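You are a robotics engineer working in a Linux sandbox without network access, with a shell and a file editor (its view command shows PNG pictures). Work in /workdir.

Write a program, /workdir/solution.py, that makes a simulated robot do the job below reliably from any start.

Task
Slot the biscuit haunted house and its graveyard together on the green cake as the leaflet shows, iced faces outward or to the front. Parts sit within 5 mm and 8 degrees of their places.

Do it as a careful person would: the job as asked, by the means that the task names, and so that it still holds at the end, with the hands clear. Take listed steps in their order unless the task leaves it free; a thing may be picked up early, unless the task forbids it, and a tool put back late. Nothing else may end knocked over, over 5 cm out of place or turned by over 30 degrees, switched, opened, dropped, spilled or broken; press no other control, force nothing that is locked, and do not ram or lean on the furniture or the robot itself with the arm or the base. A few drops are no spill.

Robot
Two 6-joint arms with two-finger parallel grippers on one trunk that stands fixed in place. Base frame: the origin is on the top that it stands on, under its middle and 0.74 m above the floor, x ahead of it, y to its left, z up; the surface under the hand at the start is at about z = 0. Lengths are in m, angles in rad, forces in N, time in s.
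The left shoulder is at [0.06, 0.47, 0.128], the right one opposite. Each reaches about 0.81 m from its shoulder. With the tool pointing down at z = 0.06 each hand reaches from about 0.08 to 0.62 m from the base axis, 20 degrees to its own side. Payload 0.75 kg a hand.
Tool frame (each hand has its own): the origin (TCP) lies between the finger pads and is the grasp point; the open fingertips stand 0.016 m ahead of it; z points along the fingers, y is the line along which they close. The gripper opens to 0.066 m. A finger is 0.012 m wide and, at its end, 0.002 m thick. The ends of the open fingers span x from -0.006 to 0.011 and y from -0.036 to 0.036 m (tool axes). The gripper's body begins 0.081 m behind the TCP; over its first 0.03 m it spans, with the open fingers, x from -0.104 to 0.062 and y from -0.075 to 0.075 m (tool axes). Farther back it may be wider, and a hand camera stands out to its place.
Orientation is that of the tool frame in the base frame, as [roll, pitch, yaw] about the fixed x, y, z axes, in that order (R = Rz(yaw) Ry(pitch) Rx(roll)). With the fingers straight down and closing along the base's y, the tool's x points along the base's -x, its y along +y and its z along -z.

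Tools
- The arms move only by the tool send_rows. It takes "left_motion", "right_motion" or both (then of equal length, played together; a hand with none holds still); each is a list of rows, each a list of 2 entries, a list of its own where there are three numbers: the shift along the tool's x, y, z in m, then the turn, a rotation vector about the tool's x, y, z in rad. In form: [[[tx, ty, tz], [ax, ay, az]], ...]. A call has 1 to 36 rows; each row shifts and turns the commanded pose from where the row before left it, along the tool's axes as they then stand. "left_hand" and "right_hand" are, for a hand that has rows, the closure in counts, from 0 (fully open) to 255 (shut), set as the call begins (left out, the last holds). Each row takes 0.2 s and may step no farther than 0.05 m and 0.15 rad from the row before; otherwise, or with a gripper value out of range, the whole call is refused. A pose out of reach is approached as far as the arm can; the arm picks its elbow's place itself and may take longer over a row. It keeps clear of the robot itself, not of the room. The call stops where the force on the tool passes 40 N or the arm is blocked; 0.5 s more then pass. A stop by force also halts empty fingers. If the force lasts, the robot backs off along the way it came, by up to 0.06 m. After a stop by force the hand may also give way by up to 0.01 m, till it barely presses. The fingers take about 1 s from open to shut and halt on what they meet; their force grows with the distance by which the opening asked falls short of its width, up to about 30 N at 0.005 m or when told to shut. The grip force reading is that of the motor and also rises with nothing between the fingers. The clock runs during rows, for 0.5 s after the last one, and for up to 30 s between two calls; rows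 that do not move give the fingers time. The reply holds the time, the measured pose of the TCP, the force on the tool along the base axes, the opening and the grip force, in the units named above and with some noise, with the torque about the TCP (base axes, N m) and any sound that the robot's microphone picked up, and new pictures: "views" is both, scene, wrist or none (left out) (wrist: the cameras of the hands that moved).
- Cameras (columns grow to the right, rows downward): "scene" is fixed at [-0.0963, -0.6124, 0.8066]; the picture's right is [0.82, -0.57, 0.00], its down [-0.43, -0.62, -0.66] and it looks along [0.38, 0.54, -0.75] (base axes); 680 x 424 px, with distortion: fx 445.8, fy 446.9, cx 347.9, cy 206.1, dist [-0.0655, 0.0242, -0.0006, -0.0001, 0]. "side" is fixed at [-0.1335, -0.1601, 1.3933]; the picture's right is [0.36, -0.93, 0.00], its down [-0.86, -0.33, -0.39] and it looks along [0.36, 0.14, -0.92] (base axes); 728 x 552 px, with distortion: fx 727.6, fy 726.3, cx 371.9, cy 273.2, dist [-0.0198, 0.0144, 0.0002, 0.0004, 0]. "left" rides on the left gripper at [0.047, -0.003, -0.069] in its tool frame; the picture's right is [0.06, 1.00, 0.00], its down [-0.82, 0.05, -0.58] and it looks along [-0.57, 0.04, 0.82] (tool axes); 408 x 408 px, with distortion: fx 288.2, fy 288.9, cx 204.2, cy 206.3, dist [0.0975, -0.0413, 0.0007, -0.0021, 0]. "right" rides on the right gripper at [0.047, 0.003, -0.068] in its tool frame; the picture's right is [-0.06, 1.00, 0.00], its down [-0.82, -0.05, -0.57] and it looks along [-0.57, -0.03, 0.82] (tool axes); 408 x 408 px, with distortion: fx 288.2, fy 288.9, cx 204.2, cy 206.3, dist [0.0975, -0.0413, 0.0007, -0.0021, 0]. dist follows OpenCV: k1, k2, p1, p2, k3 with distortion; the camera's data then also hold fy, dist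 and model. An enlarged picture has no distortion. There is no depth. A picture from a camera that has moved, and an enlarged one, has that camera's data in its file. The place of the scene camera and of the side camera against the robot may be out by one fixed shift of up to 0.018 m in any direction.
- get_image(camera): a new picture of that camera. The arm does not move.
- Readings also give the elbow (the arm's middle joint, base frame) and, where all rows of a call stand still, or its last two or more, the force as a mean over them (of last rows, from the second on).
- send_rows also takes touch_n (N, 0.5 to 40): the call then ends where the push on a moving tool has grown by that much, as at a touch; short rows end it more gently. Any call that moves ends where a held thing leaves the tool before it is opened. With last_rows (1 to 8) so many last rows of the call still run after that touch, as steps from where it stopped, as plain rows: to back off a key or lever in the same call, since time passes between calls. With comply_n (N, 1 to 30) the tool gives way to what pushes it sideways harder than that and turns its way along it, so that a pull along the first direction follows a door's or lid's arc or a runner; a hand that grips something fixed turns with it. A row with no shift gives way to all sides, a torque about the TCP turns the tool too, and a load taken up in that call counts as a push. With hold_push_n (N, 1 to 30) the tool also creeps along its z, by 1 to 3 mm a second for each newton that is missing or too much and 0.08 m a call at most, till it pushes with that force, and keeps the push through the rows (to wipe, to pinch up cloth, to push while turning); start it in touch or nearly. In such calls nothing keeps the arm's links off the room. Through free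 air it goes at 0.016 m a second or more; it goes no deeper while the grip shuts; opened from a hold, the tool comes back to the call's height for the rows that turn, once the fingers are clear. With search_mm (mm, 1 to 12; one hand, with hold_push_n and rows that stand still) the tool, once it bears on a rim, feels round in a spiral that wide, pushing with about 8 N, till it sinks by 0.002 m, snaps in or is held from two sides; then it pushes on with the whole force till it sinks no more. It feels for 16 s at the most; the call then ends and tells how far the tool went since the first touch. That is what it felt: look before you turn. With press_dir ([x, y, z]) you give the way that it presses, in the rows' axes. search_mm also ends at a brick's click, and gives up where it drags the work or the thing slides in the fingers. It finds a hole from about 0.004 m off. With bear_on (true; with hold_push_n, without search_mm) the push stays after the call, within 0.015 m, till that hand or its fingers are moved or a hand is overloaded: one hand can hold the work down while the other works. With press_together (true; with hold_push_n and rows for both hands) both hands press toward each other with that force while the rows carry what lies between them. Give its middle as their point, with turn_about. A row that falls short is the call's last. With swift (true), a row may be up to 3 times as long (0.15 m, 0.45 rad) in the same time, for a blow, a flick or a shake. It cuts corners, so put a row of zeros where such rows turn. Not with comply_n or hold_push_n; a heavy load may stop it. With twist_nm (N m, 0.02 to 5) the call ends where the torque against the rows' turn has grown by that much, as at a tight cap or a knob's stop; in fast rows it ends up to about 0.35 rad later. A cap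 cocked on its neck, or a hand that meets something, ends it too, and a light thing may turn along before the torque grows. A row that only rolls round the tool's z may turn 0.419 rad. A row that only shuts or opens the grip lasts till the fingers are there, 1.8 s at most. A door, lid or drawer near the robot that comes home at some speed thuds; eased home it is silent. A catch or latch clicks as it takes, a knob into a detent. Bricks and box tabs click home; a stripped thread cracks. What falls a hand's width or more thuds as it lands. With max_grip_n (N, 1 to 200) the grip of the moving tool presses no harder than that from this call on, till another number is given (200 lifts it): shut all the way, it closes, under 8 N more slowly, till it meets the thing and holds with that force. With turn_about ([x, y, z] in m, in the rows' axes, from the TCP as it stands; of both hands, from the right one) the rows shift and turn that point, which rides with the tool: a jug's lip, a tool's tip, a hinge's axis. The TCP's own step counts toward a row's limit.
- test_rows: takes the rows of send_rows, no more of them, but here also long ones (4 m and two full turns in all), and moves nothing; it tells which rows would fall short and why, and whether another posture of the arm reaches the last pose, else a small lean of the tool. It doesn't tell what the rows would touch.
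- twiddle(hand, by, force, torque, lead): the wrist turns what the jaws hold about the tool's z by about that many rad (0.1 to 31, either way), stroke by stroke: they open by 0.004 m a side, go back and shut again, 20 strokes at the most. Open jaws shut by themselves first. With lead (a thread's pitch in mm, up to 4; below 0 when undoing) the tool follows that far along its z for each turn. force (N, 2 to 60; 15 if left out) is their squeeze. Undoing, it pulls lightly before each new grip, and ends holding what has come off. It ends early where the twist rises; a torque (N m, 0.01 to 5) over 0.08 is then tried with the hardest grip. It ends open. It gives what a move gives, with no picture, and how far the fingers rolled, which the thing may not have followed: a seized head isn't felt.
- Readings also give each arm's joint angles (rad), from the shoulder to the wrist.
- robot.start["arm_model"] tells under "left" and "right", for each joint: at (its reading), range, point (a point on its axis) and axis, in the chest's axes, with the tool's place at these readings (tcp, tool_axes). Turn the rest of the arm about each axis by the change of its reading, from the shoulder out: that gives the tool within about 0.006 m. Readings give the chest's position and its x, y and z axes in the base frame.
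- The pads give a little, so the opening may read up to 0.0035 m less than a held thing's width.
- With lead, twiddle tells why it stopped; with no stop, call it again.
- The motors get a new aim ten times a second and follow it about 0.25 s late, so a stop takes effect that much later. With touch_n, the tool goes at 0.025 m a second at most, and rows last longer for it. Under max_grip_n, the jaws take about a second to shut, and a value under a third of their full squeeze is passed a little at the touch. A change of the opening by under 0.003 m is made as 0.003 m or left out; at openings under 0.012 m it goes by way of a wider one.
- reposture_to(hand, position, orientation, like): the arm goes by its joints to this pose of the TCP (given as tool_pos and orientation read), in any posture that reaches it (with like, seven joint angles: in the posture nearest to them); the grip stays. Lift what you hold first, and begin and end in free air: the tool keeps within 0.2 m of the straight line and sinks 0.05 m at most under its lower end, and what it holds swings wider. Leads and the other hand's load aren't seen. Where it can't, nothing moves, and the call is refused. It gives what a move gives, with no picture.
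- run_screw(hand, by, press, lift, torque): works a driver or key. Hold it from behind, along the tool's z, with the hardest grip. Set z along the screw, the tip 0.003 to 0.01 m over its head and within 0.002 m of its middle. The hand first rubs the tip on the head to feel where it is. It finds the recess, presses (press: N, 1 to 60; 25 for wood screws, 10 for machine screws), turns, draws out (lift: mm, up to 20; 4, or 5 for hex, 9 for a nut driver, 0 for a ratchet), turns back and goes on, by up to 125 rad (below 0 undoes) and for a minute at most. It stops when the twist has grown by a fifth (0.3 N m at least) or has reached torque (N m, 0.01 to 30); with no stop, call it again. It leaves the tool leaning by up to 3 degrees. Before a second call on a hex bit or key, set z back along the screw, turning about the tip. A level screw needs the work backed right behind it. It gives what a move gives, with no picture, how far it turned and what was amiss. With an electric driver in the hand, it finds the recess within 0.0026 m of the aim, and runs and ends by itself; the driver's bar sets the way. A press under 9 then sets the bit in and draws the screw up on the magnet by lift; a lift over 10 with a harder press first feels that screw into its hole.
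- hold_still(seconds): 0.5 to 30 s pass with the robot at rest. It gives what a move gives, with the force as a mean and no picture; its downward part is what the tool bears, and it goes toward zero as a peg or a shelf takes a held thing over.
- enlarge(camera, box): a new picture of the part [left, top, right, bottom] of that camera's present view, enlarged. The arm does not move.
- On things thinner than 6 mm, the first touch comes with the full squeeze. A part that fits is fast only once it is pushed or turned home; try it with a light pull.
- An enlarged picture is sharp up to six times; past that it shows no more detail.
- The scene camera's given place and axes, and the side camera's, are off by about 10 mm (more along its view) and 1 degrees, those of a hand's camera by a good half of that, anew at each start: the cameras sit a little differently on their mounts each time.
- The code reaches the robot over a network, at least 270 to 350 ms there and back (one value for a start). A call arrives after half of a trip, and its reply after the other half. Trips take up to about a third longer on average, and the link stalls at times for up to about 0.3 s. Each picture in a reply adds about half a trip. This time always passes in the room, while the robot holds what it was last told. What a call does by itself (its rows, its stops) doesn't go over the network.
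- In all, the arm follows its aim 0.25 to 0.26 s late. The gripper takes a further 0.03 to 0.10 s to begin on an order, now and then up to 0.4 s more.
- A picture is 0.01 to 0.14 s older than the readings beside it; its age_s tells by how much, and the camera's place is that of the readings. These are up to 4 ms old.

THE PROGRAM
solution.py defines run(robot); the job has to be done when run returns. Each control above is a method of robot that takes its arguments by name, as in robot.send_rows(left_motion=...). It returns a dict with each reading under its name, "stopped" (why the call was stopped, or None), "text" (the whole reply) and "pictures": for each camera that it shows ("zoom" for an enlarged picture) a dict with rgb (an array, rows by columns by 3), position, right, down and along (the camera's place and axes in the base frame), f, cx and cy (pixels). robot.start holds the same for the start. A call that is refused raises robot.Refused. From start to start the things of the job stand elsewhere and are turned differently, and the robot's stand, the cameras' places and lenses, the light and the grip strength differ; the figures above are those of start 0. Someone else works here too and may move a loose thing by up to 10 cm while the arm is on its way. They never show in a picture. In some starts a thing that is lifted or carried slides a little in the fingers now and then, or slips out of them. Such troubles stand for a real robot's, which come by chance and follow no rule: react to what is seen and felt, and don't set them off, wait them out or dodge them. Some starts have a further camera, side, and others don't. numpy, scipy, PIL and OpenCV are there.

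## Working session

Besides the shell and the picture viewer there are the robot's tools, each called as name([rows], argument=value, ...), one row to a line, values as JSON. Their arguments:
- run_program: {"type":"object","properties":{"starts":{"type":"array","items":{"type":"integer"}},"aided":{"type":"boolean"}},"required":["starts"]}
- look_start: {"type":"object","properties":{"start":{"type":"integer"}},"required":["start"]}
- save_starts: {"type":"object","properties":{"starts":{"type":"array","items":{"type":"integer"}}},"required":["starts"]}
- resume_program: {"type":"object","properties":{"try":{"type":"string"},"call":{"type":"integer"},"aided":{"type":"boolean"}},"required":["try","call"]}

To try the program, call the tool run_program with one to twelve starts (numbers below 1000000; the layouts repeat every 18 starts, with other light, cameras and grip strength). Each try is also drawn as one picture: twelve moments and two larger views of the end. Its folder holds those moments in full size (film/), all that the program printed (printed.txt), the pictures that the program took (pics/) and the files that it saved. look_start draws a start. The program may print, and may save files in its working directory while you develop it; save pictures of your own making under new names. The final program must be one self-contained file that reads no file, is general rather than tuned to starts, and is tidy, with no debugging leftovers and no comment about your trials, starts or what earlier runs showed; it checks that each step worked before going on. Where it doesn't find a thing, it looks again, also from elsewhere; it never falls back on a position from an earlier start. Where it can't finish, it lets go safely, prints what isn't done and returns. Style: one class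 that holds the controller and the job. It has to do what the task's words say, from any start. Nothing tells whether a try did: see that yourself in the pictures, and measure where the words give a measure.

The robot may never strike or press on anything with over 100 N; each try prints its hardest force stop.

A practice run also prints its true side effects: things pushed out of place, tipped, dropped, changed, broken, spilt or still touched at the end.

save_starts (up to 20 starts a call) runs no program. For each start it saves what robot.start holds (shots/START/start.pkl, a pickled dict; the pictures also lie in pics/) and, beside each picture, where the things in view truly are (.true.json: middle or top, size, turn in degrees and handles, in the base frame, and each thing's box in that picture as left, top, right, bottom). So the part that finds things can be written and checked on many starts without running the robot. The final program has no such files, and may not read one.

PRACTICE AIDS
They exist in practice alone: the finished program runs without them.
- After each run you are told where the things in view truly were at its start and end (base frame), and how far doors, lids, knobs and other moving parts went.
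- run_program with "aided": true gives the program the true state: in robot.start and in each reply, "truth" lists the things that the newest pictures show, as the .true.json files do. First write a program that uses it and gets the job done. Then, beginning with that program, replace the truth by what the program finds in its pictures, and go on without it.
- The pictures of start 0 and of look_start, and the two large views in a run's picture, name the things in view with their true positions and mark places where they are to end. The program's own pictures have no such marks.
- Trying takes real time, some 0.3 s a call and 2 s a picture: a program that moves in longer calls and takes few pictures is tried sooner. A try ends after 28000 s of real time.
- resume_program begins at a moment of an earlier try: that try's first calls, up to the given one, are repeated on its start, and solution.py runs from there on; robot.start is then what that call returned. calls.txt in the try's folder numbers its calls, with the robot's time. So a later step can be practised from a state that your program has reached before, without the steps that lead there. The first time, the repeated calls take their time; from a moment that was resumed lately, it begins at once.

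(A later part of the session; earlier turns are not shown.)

View /tmp/b.png

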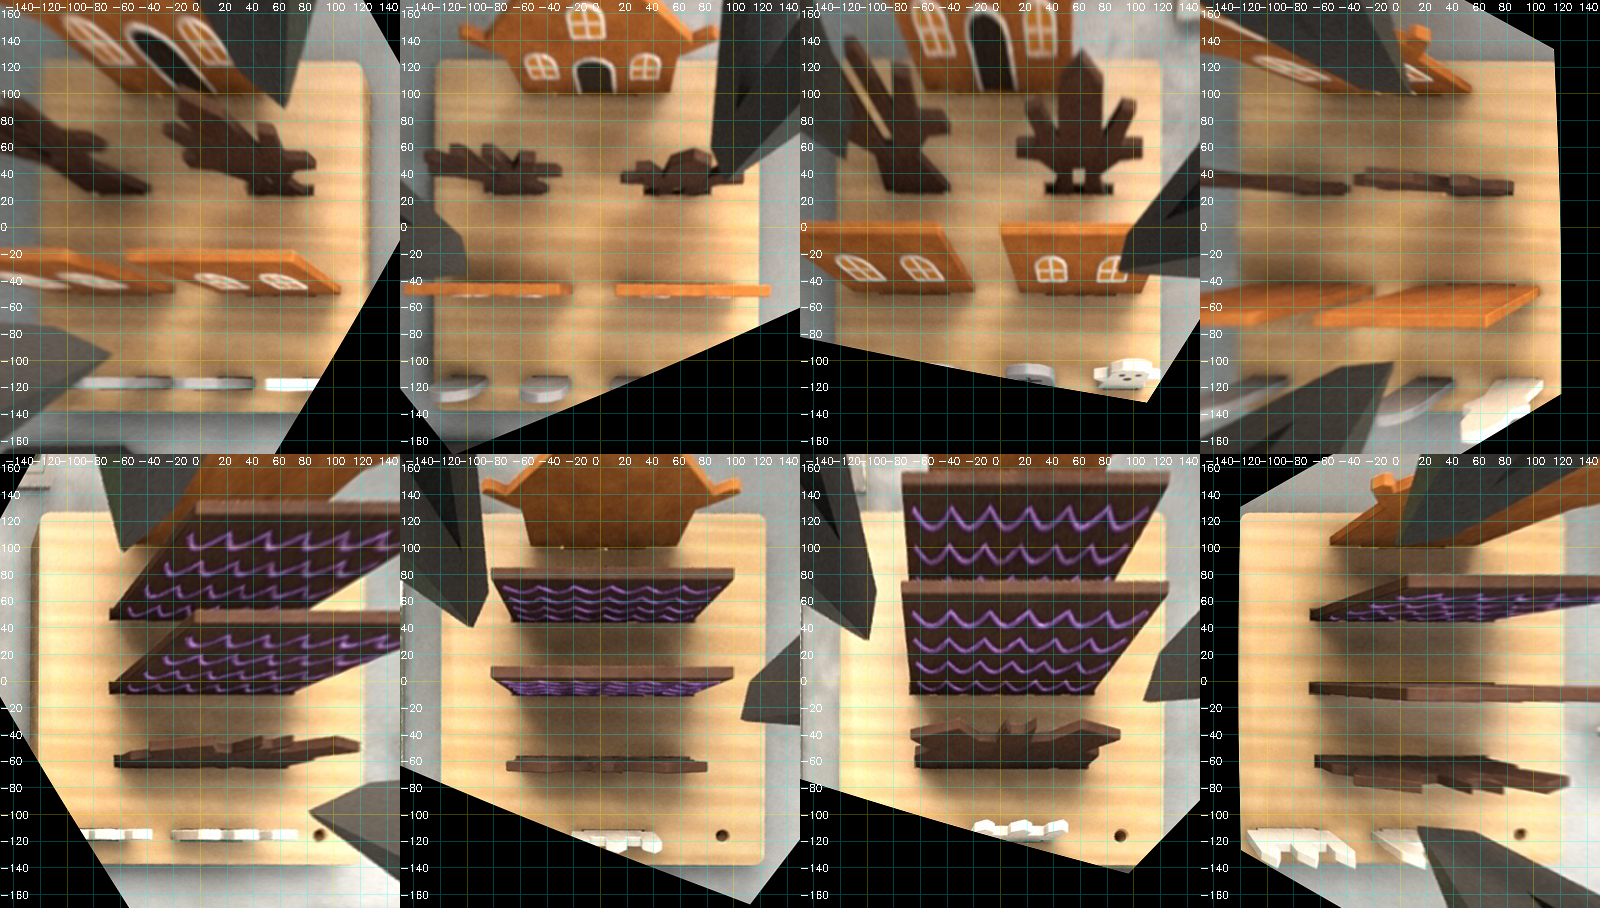

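```bash
cd /workdir; ls dev dev/src runs; wc -l dev/src/* dev/*.py; cat dev/build.sh
```

```text
dev:
ba.py
build.sh
cakefit.py
cakeviews.pkl
cakex.npy
calib.py
cals
cv2.pkl
dbg.py
ef.py
fitout.py
fixed.pkl
fric.py
kin.py
kin2.py
lib.py
mlib.py
src
vt.py
x1.py
x2.py
x3.py
x4.py
x_cal.py
x_util.py

dev/src:
0_head.py
a_math.py
b_shapes.py
c_vision.py
d_kit.py
e_hand.py
m_motion.py

runs:
002_start1
003_start13
004_start13
005_start0
005_start5
006_start0
007_start0
008_start0
009_start2
009_start5
010_start0
011_start0
012_start0
013_start0
014_start0
   10 dev/src/0_head.py
  163 dev/src/a_math.py
  108 dev/src/b_shapes.py
  190 dev/src/c_vision.py
   30 dev/src/d_kit.py
   21 dev/src/e_hand.py
  208 dev/src/m_motion.py
   21 dev/ba.py
   55 dev/cakefit.py
   27 dev/calib.py
   30 dev/dbg.py
   39 dev/ef.py
   42 dev/fitout.py
   20 dev/fric.py
   42 dev/kin.py
   21 dev/kin2.py
   44 dev/lib.py
   74 dev/mlib.py
   37 dev/vt.py
   20 dev/x1.py
   57 dev/x2.py
   18 dev/x3.py
   43 dev/x4.py
   55 dev/x_cal.py
    8 dev/x_util.py
 1383 total
#!/bin/bash
# usage: build.sh [experiment.py]  -> /workdir/solution.py
cd /workdir/dev
cat src/*.py > /workdir/solution.py
if [ -n "$1" ]; then cat dbg.py "$@" >> /workdir/solution.py; fi
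python -m py_compile /workdir/solution.py && wc -l /workdir/solution.py
```

```bash
cd /workdir/dev/src; cat 0_head.py a_math.py b_shapes.py
```

```text
"""Builds the biscuit haunted house and its graveyard on the green cake."""
import math
from types import SimpleNamespace as Record

import cv2
import numpy as np
from scipy.spatial.transform import Rotation

MM = 0.001
DEG = math.pi / 180


# ---------------------------------------------------------------- rigid motions

X, Y, Z = np.eye(3)
DOWN = np.diag([-1.0, 1.0, -1.0])


def unit(v):
    return v / (np.linalg.norm(v, axis=-1, keepdims=True) + 1e-12)


def turn(vector):
    return cv2.Rodrigues(np.asarray(vector, float))[0]


def turn_vector(R):
    s = 0.5 * np.array([R[2, 1] - R[1, 2], R[0, 2] - R[2, 0], R[1, 0] - R[0, 1]])
    sine, cosine = np.linalg.norm(s), 0.5 * (np.trace(R) - 1)
    if cosine < -0.99:
        return Rotation.from_matrix(R).as_rotvec()
    return s * np.arctan2(sine, cosine) / sine if sine > 1e-12 else s


def pose(position=(0, 0, 0), R=None):
    T = np.eye(4)
    T[:3, 3] = position
    if R is not None:
        T[:3, :3] = R
    return T


def flat_pose(x, y, z, yaw):
    return pose((x, y, z), turn(yaw * Z))


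def yaw_of(T):
    return np.arctan2(T[1, 0], T[0, 0])


def invert(T):
    return pose(-T[:3, :3].T @ T[:3, 3], T[:3, :3].T)


def apply(T, points):
    return np.asarray(points, float) @ T[:3, :3].T + T[:3, 3]


def twist(x):
    """The pose that shifts by x[:3] and turns by the rotation vector x[3:]."""
    return pose(x[:3], turn(x[3:6]))


def untwist(T):
    return np.r_[T[:3, 3], turn_vector(T[:3, :3])]


def shifted(T, by):
    return pose(by) @ T


def blend(A, B, t):
    R = A[:3, :3] @ turn(t * turn_vector(A[:3, :3].T @ B[:3, :3]))
    return pose(A[:3, 3] + t * (B[:3, 3] - A[:3, 3]), R)


def apart(A, B, point=(0, 0, 0)):
    """Distance (at a point that rides with them) and angle between two poses."""
    return (np.linalg.norm(apply(A, point) - apply(B, point)),
            np.linalg.norm(turn_vector(A[:3, :3].T @ B[:3, :3])))


# ---------------------------------------------------------------- the arm

UPPER_ARM = np.array([0.05955, 0.0, 0.3])
FOREARM, HAND = 0.3, 0.1998
JOINT_LOW = np.array([-3.05, -1.81, 0.04, -3.05, -1.83, -3.05])
JOINT_HIGH = np.array([3.05, 1.22, 3.10, 3.05, 2.199, 3.05])


def about_y(a):
    c, s = math.cos(a), math.sin(a)
    return np.array([[c, 0, s], [0, 1, 0], [-s, 0, c]])


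def about_z(a):
    c, s = math.cos(a), math.sin(a)
    return np.array([[c, -s, 0], [s, c, 0], [0, 0, 1]])


def chain(q):
    """Tool pose, a point on each joint's axis and the axes, seen from the shoulder."""
    R = about_z(q[0])
    level = R[:, 1]
    elbow = R @ about_y(q[1]) @ UPPER_ARM
    R = R @ about_y(q[1] + q[2])
    forearm = R[:, 2]
    wrist = elbow + FOREARM * forearm
    R = R @ about_z(q[3]) @ about_y(q[4])
    axes = np.array([Z, level, level, forearm, R[:, 1], R[:, 2]])
    points = np.array([np.zeros(3), np.zeros(3), elbow, wrist, wrist, wrist])
    return pose(wrist + HAND * R[:, 2], R @ about_z(q[5])), points, axes


def joints_for(T):
    """Joint angles (elbow up) for a tool pose seen from the shoulder; stretched if too far."""
    w = T[:3, 3] - HAND * T[:3, 2]
    upper, kink = np.linalg.norm(UPPER_ARM), math.atan2(UPPER_ARM[0], UPPER_ARM[2])
    c = min(1.0, (w @ w - upper ** 2 - FOREARM ** 2) / (2 * upper * FOREARM))
    bend = math.acos(max(c, -1.0))
    waist = math.atan2(w[1], w[0])
    lean = (math.atan2(math.hypot(w[0], w[1]), w[2])
            - math.atan2(FOREARM * math.sin(bend), upper + FOREARM * c))
    R = (about_z(waist) @ about_y(lean + bend)).T @ T[:3, :3]
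    return np.array([waist, lean - kink, bend + kink, math.atan2(R[1, 2], R[0, 2]),
                     math.acos(max(-1.0, min(1.0, R[2, 2]))), math.atan2(R[2, 1], -R[2, 0])])


def jacobian(q, point=(0, 0, 0)):
    """How a point that rides with the tool moves, and how the tool turns, with each joint."""
    T, points, axes = chain(q)
    return np.vstack([np.cross(axes, apply(T, point) - points).T, axes.T])


def within_reach(q, spare=0.04):
    """Whether joint angles keep off the stops, the stretched elbow and the straight wrist."""
    return bool(np.all(q > JOINT_LOW + spare) and np.all(q < JOINT_HIGH - spare)
                and q[2] > 0.45 + spare and q[4] > 0.2 + spare)


def eased(count):
    """Shares of a way, in steps that begin and end gently."""
    t = np.arange(1, count + 1) / count
    return t - 0.8 * np.sin(2 * math.pi * t) / (2 * math.pi)


def weight_torques(q):
    """Rough torque of the arm's own weight on each joint, N m."""
    T, points, axes = chain(q)
    masses = ((0.8, 2, 0.65 * points[2]), (0.75, 3, 0.4 * points[2] + 0.6 * points[3]),
              (0.9, 6, points[3] + 0.1 * T[:3, 2] - 0.015 * T[:3, 0]))
    torque = np.zeros(6)
    for mass, carried_by, centre in masses:
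        lever = centre - points[:carried_by]
        a = axes[:carried_by]
        torque[:carried_by] += 9.81 * mass * (a[:, 1] * lever[:, 0] - a[:, 0] * lever[:, 1])
    return torque


def give(q):
    """How far a joint's aim lies from its angle at rest (sag), and by how much more when it
    just moves (friction), rad."""
    load = weight_torques(q)
    sag = 1e-3 * np.array([0.0, -2.0, -0.7, -7.0, -12.0, -20.0]) * load
    friction = 1e-3 * (np.array([3.0, 4.5, 4.5, 3.0, 4.0, 3.0]) + np.array([0, 1.7, 0, 0, 0, 0]) * abs(load))
    return sag, friction


JOINT_SETS = np.array([[(k >> bit) & 1 for bit in range(6)] for k in range(1, 64)], float)
NUDGE_NOISE = 1e-3 * np.array([0.4, 1.5, 1.0, 0.5, 0.5, 0.5])
ARM_SPREAD = np.array([0.02, 0.02, 0.02, 0.06, 0.06, 0.06] + [0.005] * 6 + [0.002] * 3)
VIEW_SPREAD = np.array([0.2 * MM] * 3 + [0.0006] * 3)
FINGER_GAPS, FINGER_COUNTS = (0.0, 0.066), (255, 0)


# ---------------------------------------------------------------- shapes
# Every thing is a prism: an outline in its own x-y plane, given a thickness along its z.

def rectangle(x0, x1, y0, y1, radius=0.0):
    """An anticlockwise outline, with round corners if a radius is given."""
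    if not radius:
        return np.array([(x0, y0), (x1, y0), (x1, y1), (x0, y1)], float)
    centres = rectangle(x0 + radius, x1 - radius, y0 + radius, y1 - radius)
    angles = (np.arange(4)[:, None] + 2 + np.linspace(0, 1, 6)) * math.pi / 2
    return (centres[:, None] + radius * np.stack([np.cos(angles), np.sin(angles)], -1)).reshape(-1, 2)


def circle(x, y, radius, corners=16):
    angles = np.arange(corners) * 2 * math.pi / corners
    return np.c_[x + radius * np.cos(angles), y + radius * np.sin(angles)]


def along(outline, spacing):
    """Points spread along the sides of an outline, and the direction of each."""
    points, ways = [], []
    for a, b in zip(outline, np.roll(outline, -1, axis=0)):
        count = max(1, round(np.linalg.norm(b - a) / spacing))
        points += [a + (b - a) * (k + 0.5) / count for k in range(count)]
        ways += [unit(b - a)] * count
    return np.array(points), np.array(ways)


def rim(outline, z, slopes, spacing=4.0, crease=1.0, contour=1.0):
    """Edge samples round an outline (mm) at the height z. Each row holds the point, the edge's
    direction, the normals of the two faces that meet there (slopes: degrees from z outward),
    and how plainly the edge shows as a crease between them and as a contour."""
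    points, ways = along(outline, spacing)
    one = np.ones(len(points))
    outward = np.c_[ways[:, 1], -ways[:, 0], 0 * one]
    normals = [math.cos(a * DEG) * Z + math.sin(a * DEG) * outward for a in slopes]
    return np.c_[points * MM, z * MM * one, ways, 0 * one, *normals, crease * one, contour * one]


def prism(outline, low, high, edges=None, cell=1.0):
    """A shape from an outline and its reach along z, all in mm."""
    corner = outline.min(axis=0) - 24
    size = np.ceil((outline.max(axis=0) + 24 - corner) / cell).astype(int)
    solid = np.zeros(size[::-1], np.uint8)
    cv2.fillPoly(solid, [np.round((outline - corner) / cell * 16).astype(np.int32)], 1, shift=4)
    outside = cv2.distanceTransform(1 - solid, cv2.DIST_L2, cv2.DIST_MASK_PRECISE)
    inside = cv2.distanceTransform(solid, cv2.DIST_L2, cv2.DIST_MASK_PRECISE)
    box = np.array([[*outline.min(axis=0), low], [*outline.max(axis=0), high]]) * MM
    ring = np.vstack([outline, along(outline, 6 * cell)[0]])
    skin = [np.c_[ring, np.full(len(ring), z)] for z in (low, high)]
    skin += [np.c_[outline, np.full(len(outline), z)] for z in np.arange(low, high, 8 * cell)[1:]]
    return Record(outline=outline * MM, box=box, edges=edges, corner=corner * MM, cell=cell * MM,
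                  field=(outside - np.maximum(inside - 1, 0)) * cell * MM, skin=np.vstack(skin) * MM,
                  middle=box.mean(axis=0), radius=np.linalg.norm(box[1] - box[0]) / 2)


def block(x0, x1, y0, y1, z0, z1):
    return prism(rectangle(x0, x1, y0, y1), z0, z1, cell=max(1.0, max(x1 - x0, y1 - y0, z1 - z0) / 150))


def from_outline(shape, points):
    """Signed distance of points from the outline, in the shape's x-y plane."""
    rows, columns = shape.field.shape
    u, v = [(points[..., k] - shape.corner[k]) / shape.cell for k in (0, 1)]
    column, row = np.clip(u, 0, columns - 1), np.clip(v, 0, rows - 1)
    near = shape.field[(row + 0.5).astype(int), (column + 0.5).astype(int)]
    beyond = np.hypot(u - column, v - row) * shape.cell
    return np.where(beyond > 0, np.hypot(near, beyond), near)


def distance(shape, T, points):
    """Signed distance of points from a shape that stands at the pose T."""
    local = (points - T[:3, 3]) @ T[:3, :3]
    flat = from_outline(shape, local)
    deep = np.maximum(shape.box[0, 2] - local[..., 2], local[..., 2] - shape.box[1, 2])
    return np.where((flat > 0) & (deep > 0), np.hypot(flat, deep), np.maximum(flat, deep))


def hidden(solids, eye, points, grow=0.0):
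    """Which points lie behind one of the (shape, pose) pairs, seen from the eye."""
    result = np.zeros(len(points), bool)
    for shape, T in solids:
        start = (points - T[:3, 3]) @ T[:3, :3]
        ray = (eye - points) @ T[:3, :3] + 1e-12
        a, b = (shape.box[0] - grow - start) / ray, (shape.box[1] + grow - start) / ray
        enter = np.maximum(np.minimum(a, b).max(axis=1), 0)
        leave = np.minimum(np.maximum(a, b).min(axis=1), 1)
        hit = np.flatnonzero((leave > enter) & ~result)
        if len(hit):
            t = enter[hit, None] + (leave - enter)[hit, None] * np.linspace(0, 1, 14)
            inside = from_outline(shape, start[hit, None] + t[..., None] * ray[hit, None])
            result[hit] = inside.min(axis=1) < grow
    return result


def room_between(moving, fixed, enough):
    """The least distance between two lists of (shape, pose), if it is less than enough."""
    middles = np.array([apply(T, shape.middle) for shape, T in moving])
    radii = np.array([shape.radius for shape, _ in moving])
    least = enough
    for other, U in fixed:
        for k in np.flatnonzero(distance(other, U, middles) - radii < least):
            shape, T = moving[k]
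            relative = invert(U) @ T
            least = min(least, distance(other, np.eye(4), apply(relative, shape.skin)).min(),
                        distance(shape, relative, other.skin).min())
    return least
```

```bash
cd /workdir/dev/src; cat c_vision.py d_kit.py e_hand.py
```

```text
# ---------------------------------------------------------------- pictures

def make_view(picture, camera=None):
    """A picture with its lens, and the camera's pose (the one given with it, if none is known)."""
    if camera is None:
        u, _, v = np.linalg.svd(np.array([picture["right"], picture["down"], picture["along"]]).T)
        camera = pose(picture["position"], u @ v)
    return Record(rgb=np.asarray(picture["rgb"], np.float32), pose=camera,
                  focal=np.array([picture["f"], picture.get("fy", picture["f"])]),
                  centre=np.array([picture["cx"], picture["cy"]]) - 0.5,
                  dist=np.array(picture.get("dist", np.zeros(5)), float))


def project(view, points):
    local = (points - view.pose[:3, 3]) @ view.pose[:3, :3]
    depth = np.maximum(local[..., 2], 1e-3)
    x, y = local[..., 0] / depth, local[..., 1] / depth
    if view.dist.any():
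        k1, k2, p1, p2 = view.dist[:4]
        r2 = np.minimum(x * x + y * y, 1.5)
        radial = 1 + r2 * (k1 + k2 * r2)
        x, y = (x * radial + 2 * p1 * x * y + p2 * (r2 + 2 * x * x),
                y * radial + 2 * p2 * x * y + p1 * (r2 + 2 * y * y))
    return np.stack([x, y], -1) * view.focal + view.centre


def rays(view, pixels):
    """The directions in which the camera sees these pixels."""
    K = np.array([[view.focal[0], 0, view.centre[0]], [0, view.focal[1], view.centre[1]], [0, 0, 1]])
    flat = cv2.undistortPoints(np.array(pixels, float).reshape(-1, 1, 2), K, view.dist)[:, 0]
    return unit(np.c_[flat, np.ones(len(flat))] @ view.pose[:3, :3].T)


def in_picture(view, pixels, border=3):
    return ((pixels > border) & (pixels < np.array(view.rgb.shape[1::-1]) - 1 - border)).all(axis=-1)


def sample(image, pixels, border=cv2.BORDER_REPLICATE):
    """The image's values at a two-dimensional array of pixel places."""
    return cv2.remap(image, pixels.astype(np.float32), None, cv2.INTER_LINEAR, borderMode=border)


def greenness(rgb):
    return (rgb[..., 1] - 0.25 * rgb[..., 0] - 0.75 * rgb[..., 2]) / (rgb.sum(axis=-1) / 3 + 30) \
        - 1.5 * np.maximum(rgb[..., 0] - rgb[..., 1], 0) / (rgb.sum(axis=-1) / 3 + 30)


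def from_above(view, image, height, cell=4 * MM):
    """The image laid on the level plane at this height; rows run along x, columns along y."""
    x, y = np.meshgrid(np.arange(*TABLE_X, cell), np.arange(*TABLE_Y, cell), indexing="ij")
    ground = np.stack([x, y, np.full_like(x, height)], -1)
    return sample(image, project(view, ground), cv2.BORDER_CONSTANT), ground


def match_slab(mask, ground, shape, yaws):
    """The level pose at which a slab's top best covers the mask, with a bare band round it."""
    cell = ground[1, 0, 0] - ground[0, 0, 0]
    half = int(np.linalg.norm(shape.outline, axis=1).max() / cell) + 8
    steps = np.arange(-half, half + 1) * cell
    around = np.stack([*np.meshgrid(steps, steps, indexing="ij"), np.zeros((len(steps),) * 2)], -1)
    best = (-np.inf, None)
    for yaw in yaws:
        edge = from_outline(shape, around @ turn(yaw * Z))
        stencil = ((edge < 0) - 1.0 * ((edge > 4 * MM) & (edge < 20 * MM))) / (edge < 0).sum()
        score = cv2.filter2D(mask, -1, stencil.astype(np.float32), borderType=cv2.BORDER_CONSTANT)
        spot = np.unravel_index(score.argmax(), score.shape)
        if score[spot] > best[0]:
            best = (score[spot], flat_pose(*ground[spot], yaw))
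    return best


# ---------------------------------------------------------------- fitting edges

def visible_edges(view, shape, T, solids=(), vague=()):
    """The shape's edge samples that the camera should see: points, directions, weights.
    Solids hide what is behind them, vague ones with a margin."""
    edges, eye = shape.edges, view.pose[:3, 3]
    sight = unit(apply(invert(T), eye) - edges[:, :3])
    one, other = (edges[:, 6:9] * sight).sum(axis=1), (edges[:, 9:12] * sight).sum(axis=1)
    weight = np.where(np.minimum(one, other) < 0, edges[:, 13], edges[:, 12])
    points = apply(T, edges[:, :3])
    keep = (np.maximum(one, other) > 0.05) & (weight > 0) & in_picture(view, project(view, points))
    keep &= abs((edges[:, 3:6] * sight).sum(axis=1)) < 0.97
    keep[keep] = ~(hidden(solids, eye, points[keep], -0.7 * MM) | hidden(vague, eye, points[keep], 3 * MM))
    return edges[keep, :3], edges[keep, 3:6], weight[keep]


def edge_normals(view, points, ways):
    """Where edge samples fall in the picture, and the normal of each there."""
    pixels = project(view, points)
    tangent = unit(project(view, points + 1e-4 * ways) - pixels)
    return pixels, np.c_[-tangent[:, 1], tangent[:, 0]]


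def tones(view):
    """The picture on a scale where a step counts alike in light and in shade."""
    if not hasattr(view, "tones"):
        light = np.log(view.rgb + 25)
        grey = light.mean(axis=2, keepdims=True)
        view.tones = (0.6 * grey + 1.6 * (light - grey)).astype(np.float32)
    return view.tones


def edge_maps(view, blur, image=None):
    """For each of eight directions, how clearly an edge with that normal passes each pixel."""
    image = cv2.GaussianBlur(tones(view) if image is None else image, (0, 0), 0.9)
    image = image.reshape(*image.shape[:2], -1)
    gx, gy = [cv2.Sobel(image, cv2.CV_32F, 1 - k, k, scale=1 / 8).reshape(image.shape) for k in (0, 1)]
    xx, xy, yy = (gx * gx).sum(axis=2), (gx * gy).sum(axis=2), (gy * gy).sum(axis=2)
    total = xx + yy + 1e-9
    maps = []
    for angle in np.arange(8) * math.pi / 8:
        c, s = math.cos(angle), math.sin(angle)
        share = (c * c * xx + 2 * c * s * xy + s * s * yy) / total
        maps.append(cv2.GaussianBlur(share ** 4 * total / (total + 0.03 ** 2), (0, 0), blur))
    return np.array(maps)


def search(view, maps, edges, poses, shifts):
    """The best of all poses, each moved by all shifts, for a set of edge samples: score, pose."""
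    every = max(1, len(edges[0]) // 140)
    points, ways, weight = [a[::every] for a in edges]
    best = (-1.0, poses[0])
    for T in poses:
        placed = apply(T, points)
        _, normal = edge_normals(view, placed, ways @ T[:3, :3].T)
        bins = np.round(np.arctan2(normal[:, 1], normal[:, 0]) * 8 / math.pi).astype(int) % 8
        pixels = project(view, placed + shifts[:, None])
        inside = in_picture(view, pixels, 0)
        pixels = (pixels * inside[..., None] + 0.5).astype(int)
        score = (maps[bins, pixels[..., 1], pixels[..., 0]] * inside) @ weight / weight.sum()
        if score.max() > best[0]:
            best = (score.max(), shifted(T, shifts[score.argmax()]))
    return best


def grid(*spans):
    """All sums of one multiple of each step; a span is (step vector, multiples either way)."""
    points = np.zeros((1, 3))
    for step, count in spans:
        points = (points[:, None] + np.arange(-count, count + 1)[:, None] * step).reshape(-1, 3)
    return points


def nearest_edges(view, pixels, normal, reach):
    """How far along each normal the picture's edge lies (pixels), and how strong it is."""
    steps = np.arange(-reach - 1.5, reach + 1.51, 0.5)
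    tangent = normal[:, ::-1] * (1, -1)
    line = pixels[:, None] + steps[:, None] * normal[:, None]
    profile = sum(sample(tones(view), line + k * tangent[:, None]) for k in (-1, 0, 1)) / 3
    slope = np.linalg.norm(profile[:, 2:] - profile[:, :-2], axis=2)
    before, here, after = slope[:, :-2], slope[:, 1:-1], slope[:, 2:]
    steps = steps[2:-2]
    peaks = (here >= before) & (here >= after)
    pick = np.argmax(peaks * here / (here + 0.1) * np.exp(-0.5 * (steps / reach) ** 2), axis=1)
    a, b, c, found = [v[np.arange(len(pick)), pick] for v in (before, here, after, peaks)]
    return steps[pick] + 0.25 * (a - c) / np.minimum(a - 2 * b + c, -1e-9) * found, b * found


def refine(sights, T, spread, reaches=(5, 4, 3, 2, 2), prior=None):
    """Moves a shape's pose till its edges lie on those of the pictures. A sight is (view, edge
    samples); spread is how far the pose may be from the prior, along and about its own axes.
    Gives the pose, the share of the edges found, and the information about the pose."""
    prior = T if prior is None else prior
    stiffness = np.diag(1 / np.asarray(spread, float) ** 2)
    sights = [(view, edges) for view, edges in sights if len(edges[0]) >= 4]
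    if not sights:
        return Record(pose=T, support=0.0, count=0, information=np.zeros((6, 6)))
    for reach in reaches:
        rows = []
        for view, (points, ways, weight) in sights:
            pixels, normal = edge_normals(view, apply(T, points), ways @ T[:3, :3].T)
            offset, strength = nearest_edges(view, pixels, normal, reach)
            slopes = [((project(view, apply(T @ twist(1e-5 * e), points)) - pixels) * normal).sum(axis=1)
                      for e in np.eye(6)]
            clear = strength ** 2 / (strength ** 2 + 0.03 ** 2) * in_picture(view, pixels)
            rows.append(np.c_[np.array(slopes).T / 1e-5, offset, weight, clear])
        J, offset, weight, clear = np.split(np.vstack(rows), [6, 7, 8], axis=1)
        offset, weight, clear = offset[:, 0], weight[:, 0], clear[:, 0]
        drift, step = untwist(invert(prior) @ T), np.zeros(6)
        for scale in (reach / 2, reach / 3, reach / 4, reach / 4):
            trust = weight * clear / (1 + ((offset - J @ step) / scale) ** 2) ** 2
            information = J.T @ (trust[:, None] * J) / EDGE_NOISE ** 2
            pull = J.T @ (trust * offset) / EDGE_NOISE ** 2 - stiffness @ drift
            step = np.linalg.solve(information + stiffness, pull)
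        T = T @ twist(step)
    support = weight @ (clear * (abs(offset - J @ step) < 1.0)) / weight.sum()
    return Record(pose=T, support=support, count=len(weight), information=information)


# ---------------------------------------------------------------- the kit (mm)

EDGE_NOISE = 0.6
TABLE_X, TABLE_Y = (-0.1, 0.75), (-0.75, 0.75)
CAKE_TOP = 0.021

# The cake's frame lies on its top, in the middle of the house: x to the back, y to the left.
SLOTS = [(50, 0, 8, 60.7), (-50, 0, 8, 60.7), (0, 48, 50.7, 8), (0, -48, 50.7, 8),
         (12, -145, 8, 36.5), (-70, -107, 8, 24.5), (-70, -167, 8, 24.5), (-122, -140, 8, 24.5),
         (-92, 55, 8, 24.5), (-134, 63, 8, 44.6), (-134, -63, 8, 44.6)]
PEG_HOLE = (-94, -50)


def cake_shape():
    outline = rectangle(-150.5, 70.5, -199.5, 109.7, 12)
    edges = [rim(outline, 0, (0, 90), 12, crease=0.3)]
    for x, y, deep, wide in SLOTS:
        for z, wider, slopes, crease in ((-1.5, 0, (45, 90), 1.0), (0, 1.5, (0, 45), 0.0)):
            a, b = deep / 2 + wider, wide / 2 + wider
            edges.append(rim(rectangle(x - a, x + a, y - b, y + b)[::-1], z, slopes, crease=crease))
    edges.append(rim(circle(*PEG_HOLE, 4.3, 10)[::-1], -1.5, (45, 90)))
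    for k in range(4):
        edges.append(rim(circle(-68 - 22 * k, 3 if k % 2 else -3, 7.6, 12), 0.5, (0, 90)))
    return prism(outline, -1000 * CAKE_TOP, 0, np.vstack(edges))


CAKE = cake_shape()
CAKE_MIDDLE = np.array([-0.04, -0.045, 0.0])


# ---------------------------------------------------------------- the robot's own shape (mm)

HAND_BLOCKS = [block(-104, 62, -75, 75, -111, -81), block(-45, 40, -45, 45, -230, -111),
               block(-104, -45, -28, 28, -150, -111), block(25, 70, -22, 22, -81, -58)]
FINGER_BLOCKS = [block(-20, 20, 0, 20, -81, -30), block(-8, 12, 0, 8, -30, 16)]
LINK = block(-35, 35, -35, 35, 0, 310)
PEDESTAL = block(-150, 80, -80, 80, -128, 30)
MIRROR = np.diag([1.0, -1.0, 1.0, 1.0])


def hand_solids(T, gap):
    fingers = [T @ side @ pose(gap / 2 * Y) for side in (np.eye(4), MIRROR)]
    return [(b, T) for b in HAND_BLOCKS] + [(b, F) for b in FINGER_BLOCKS for F in fingers]


def link_solids(shoulder, q):
    R = about_z(q[0]) @ about_y(q[1])
    lean = about_y(math.atan2(UPPER_ARM[0], UPPER_ARM[2]))
    return [(LINK, pose(shoulder, R @ lean)), (LINK, pose(shoulder + R @ UPPER_ARM, R @ about_y(q[2])))]
```

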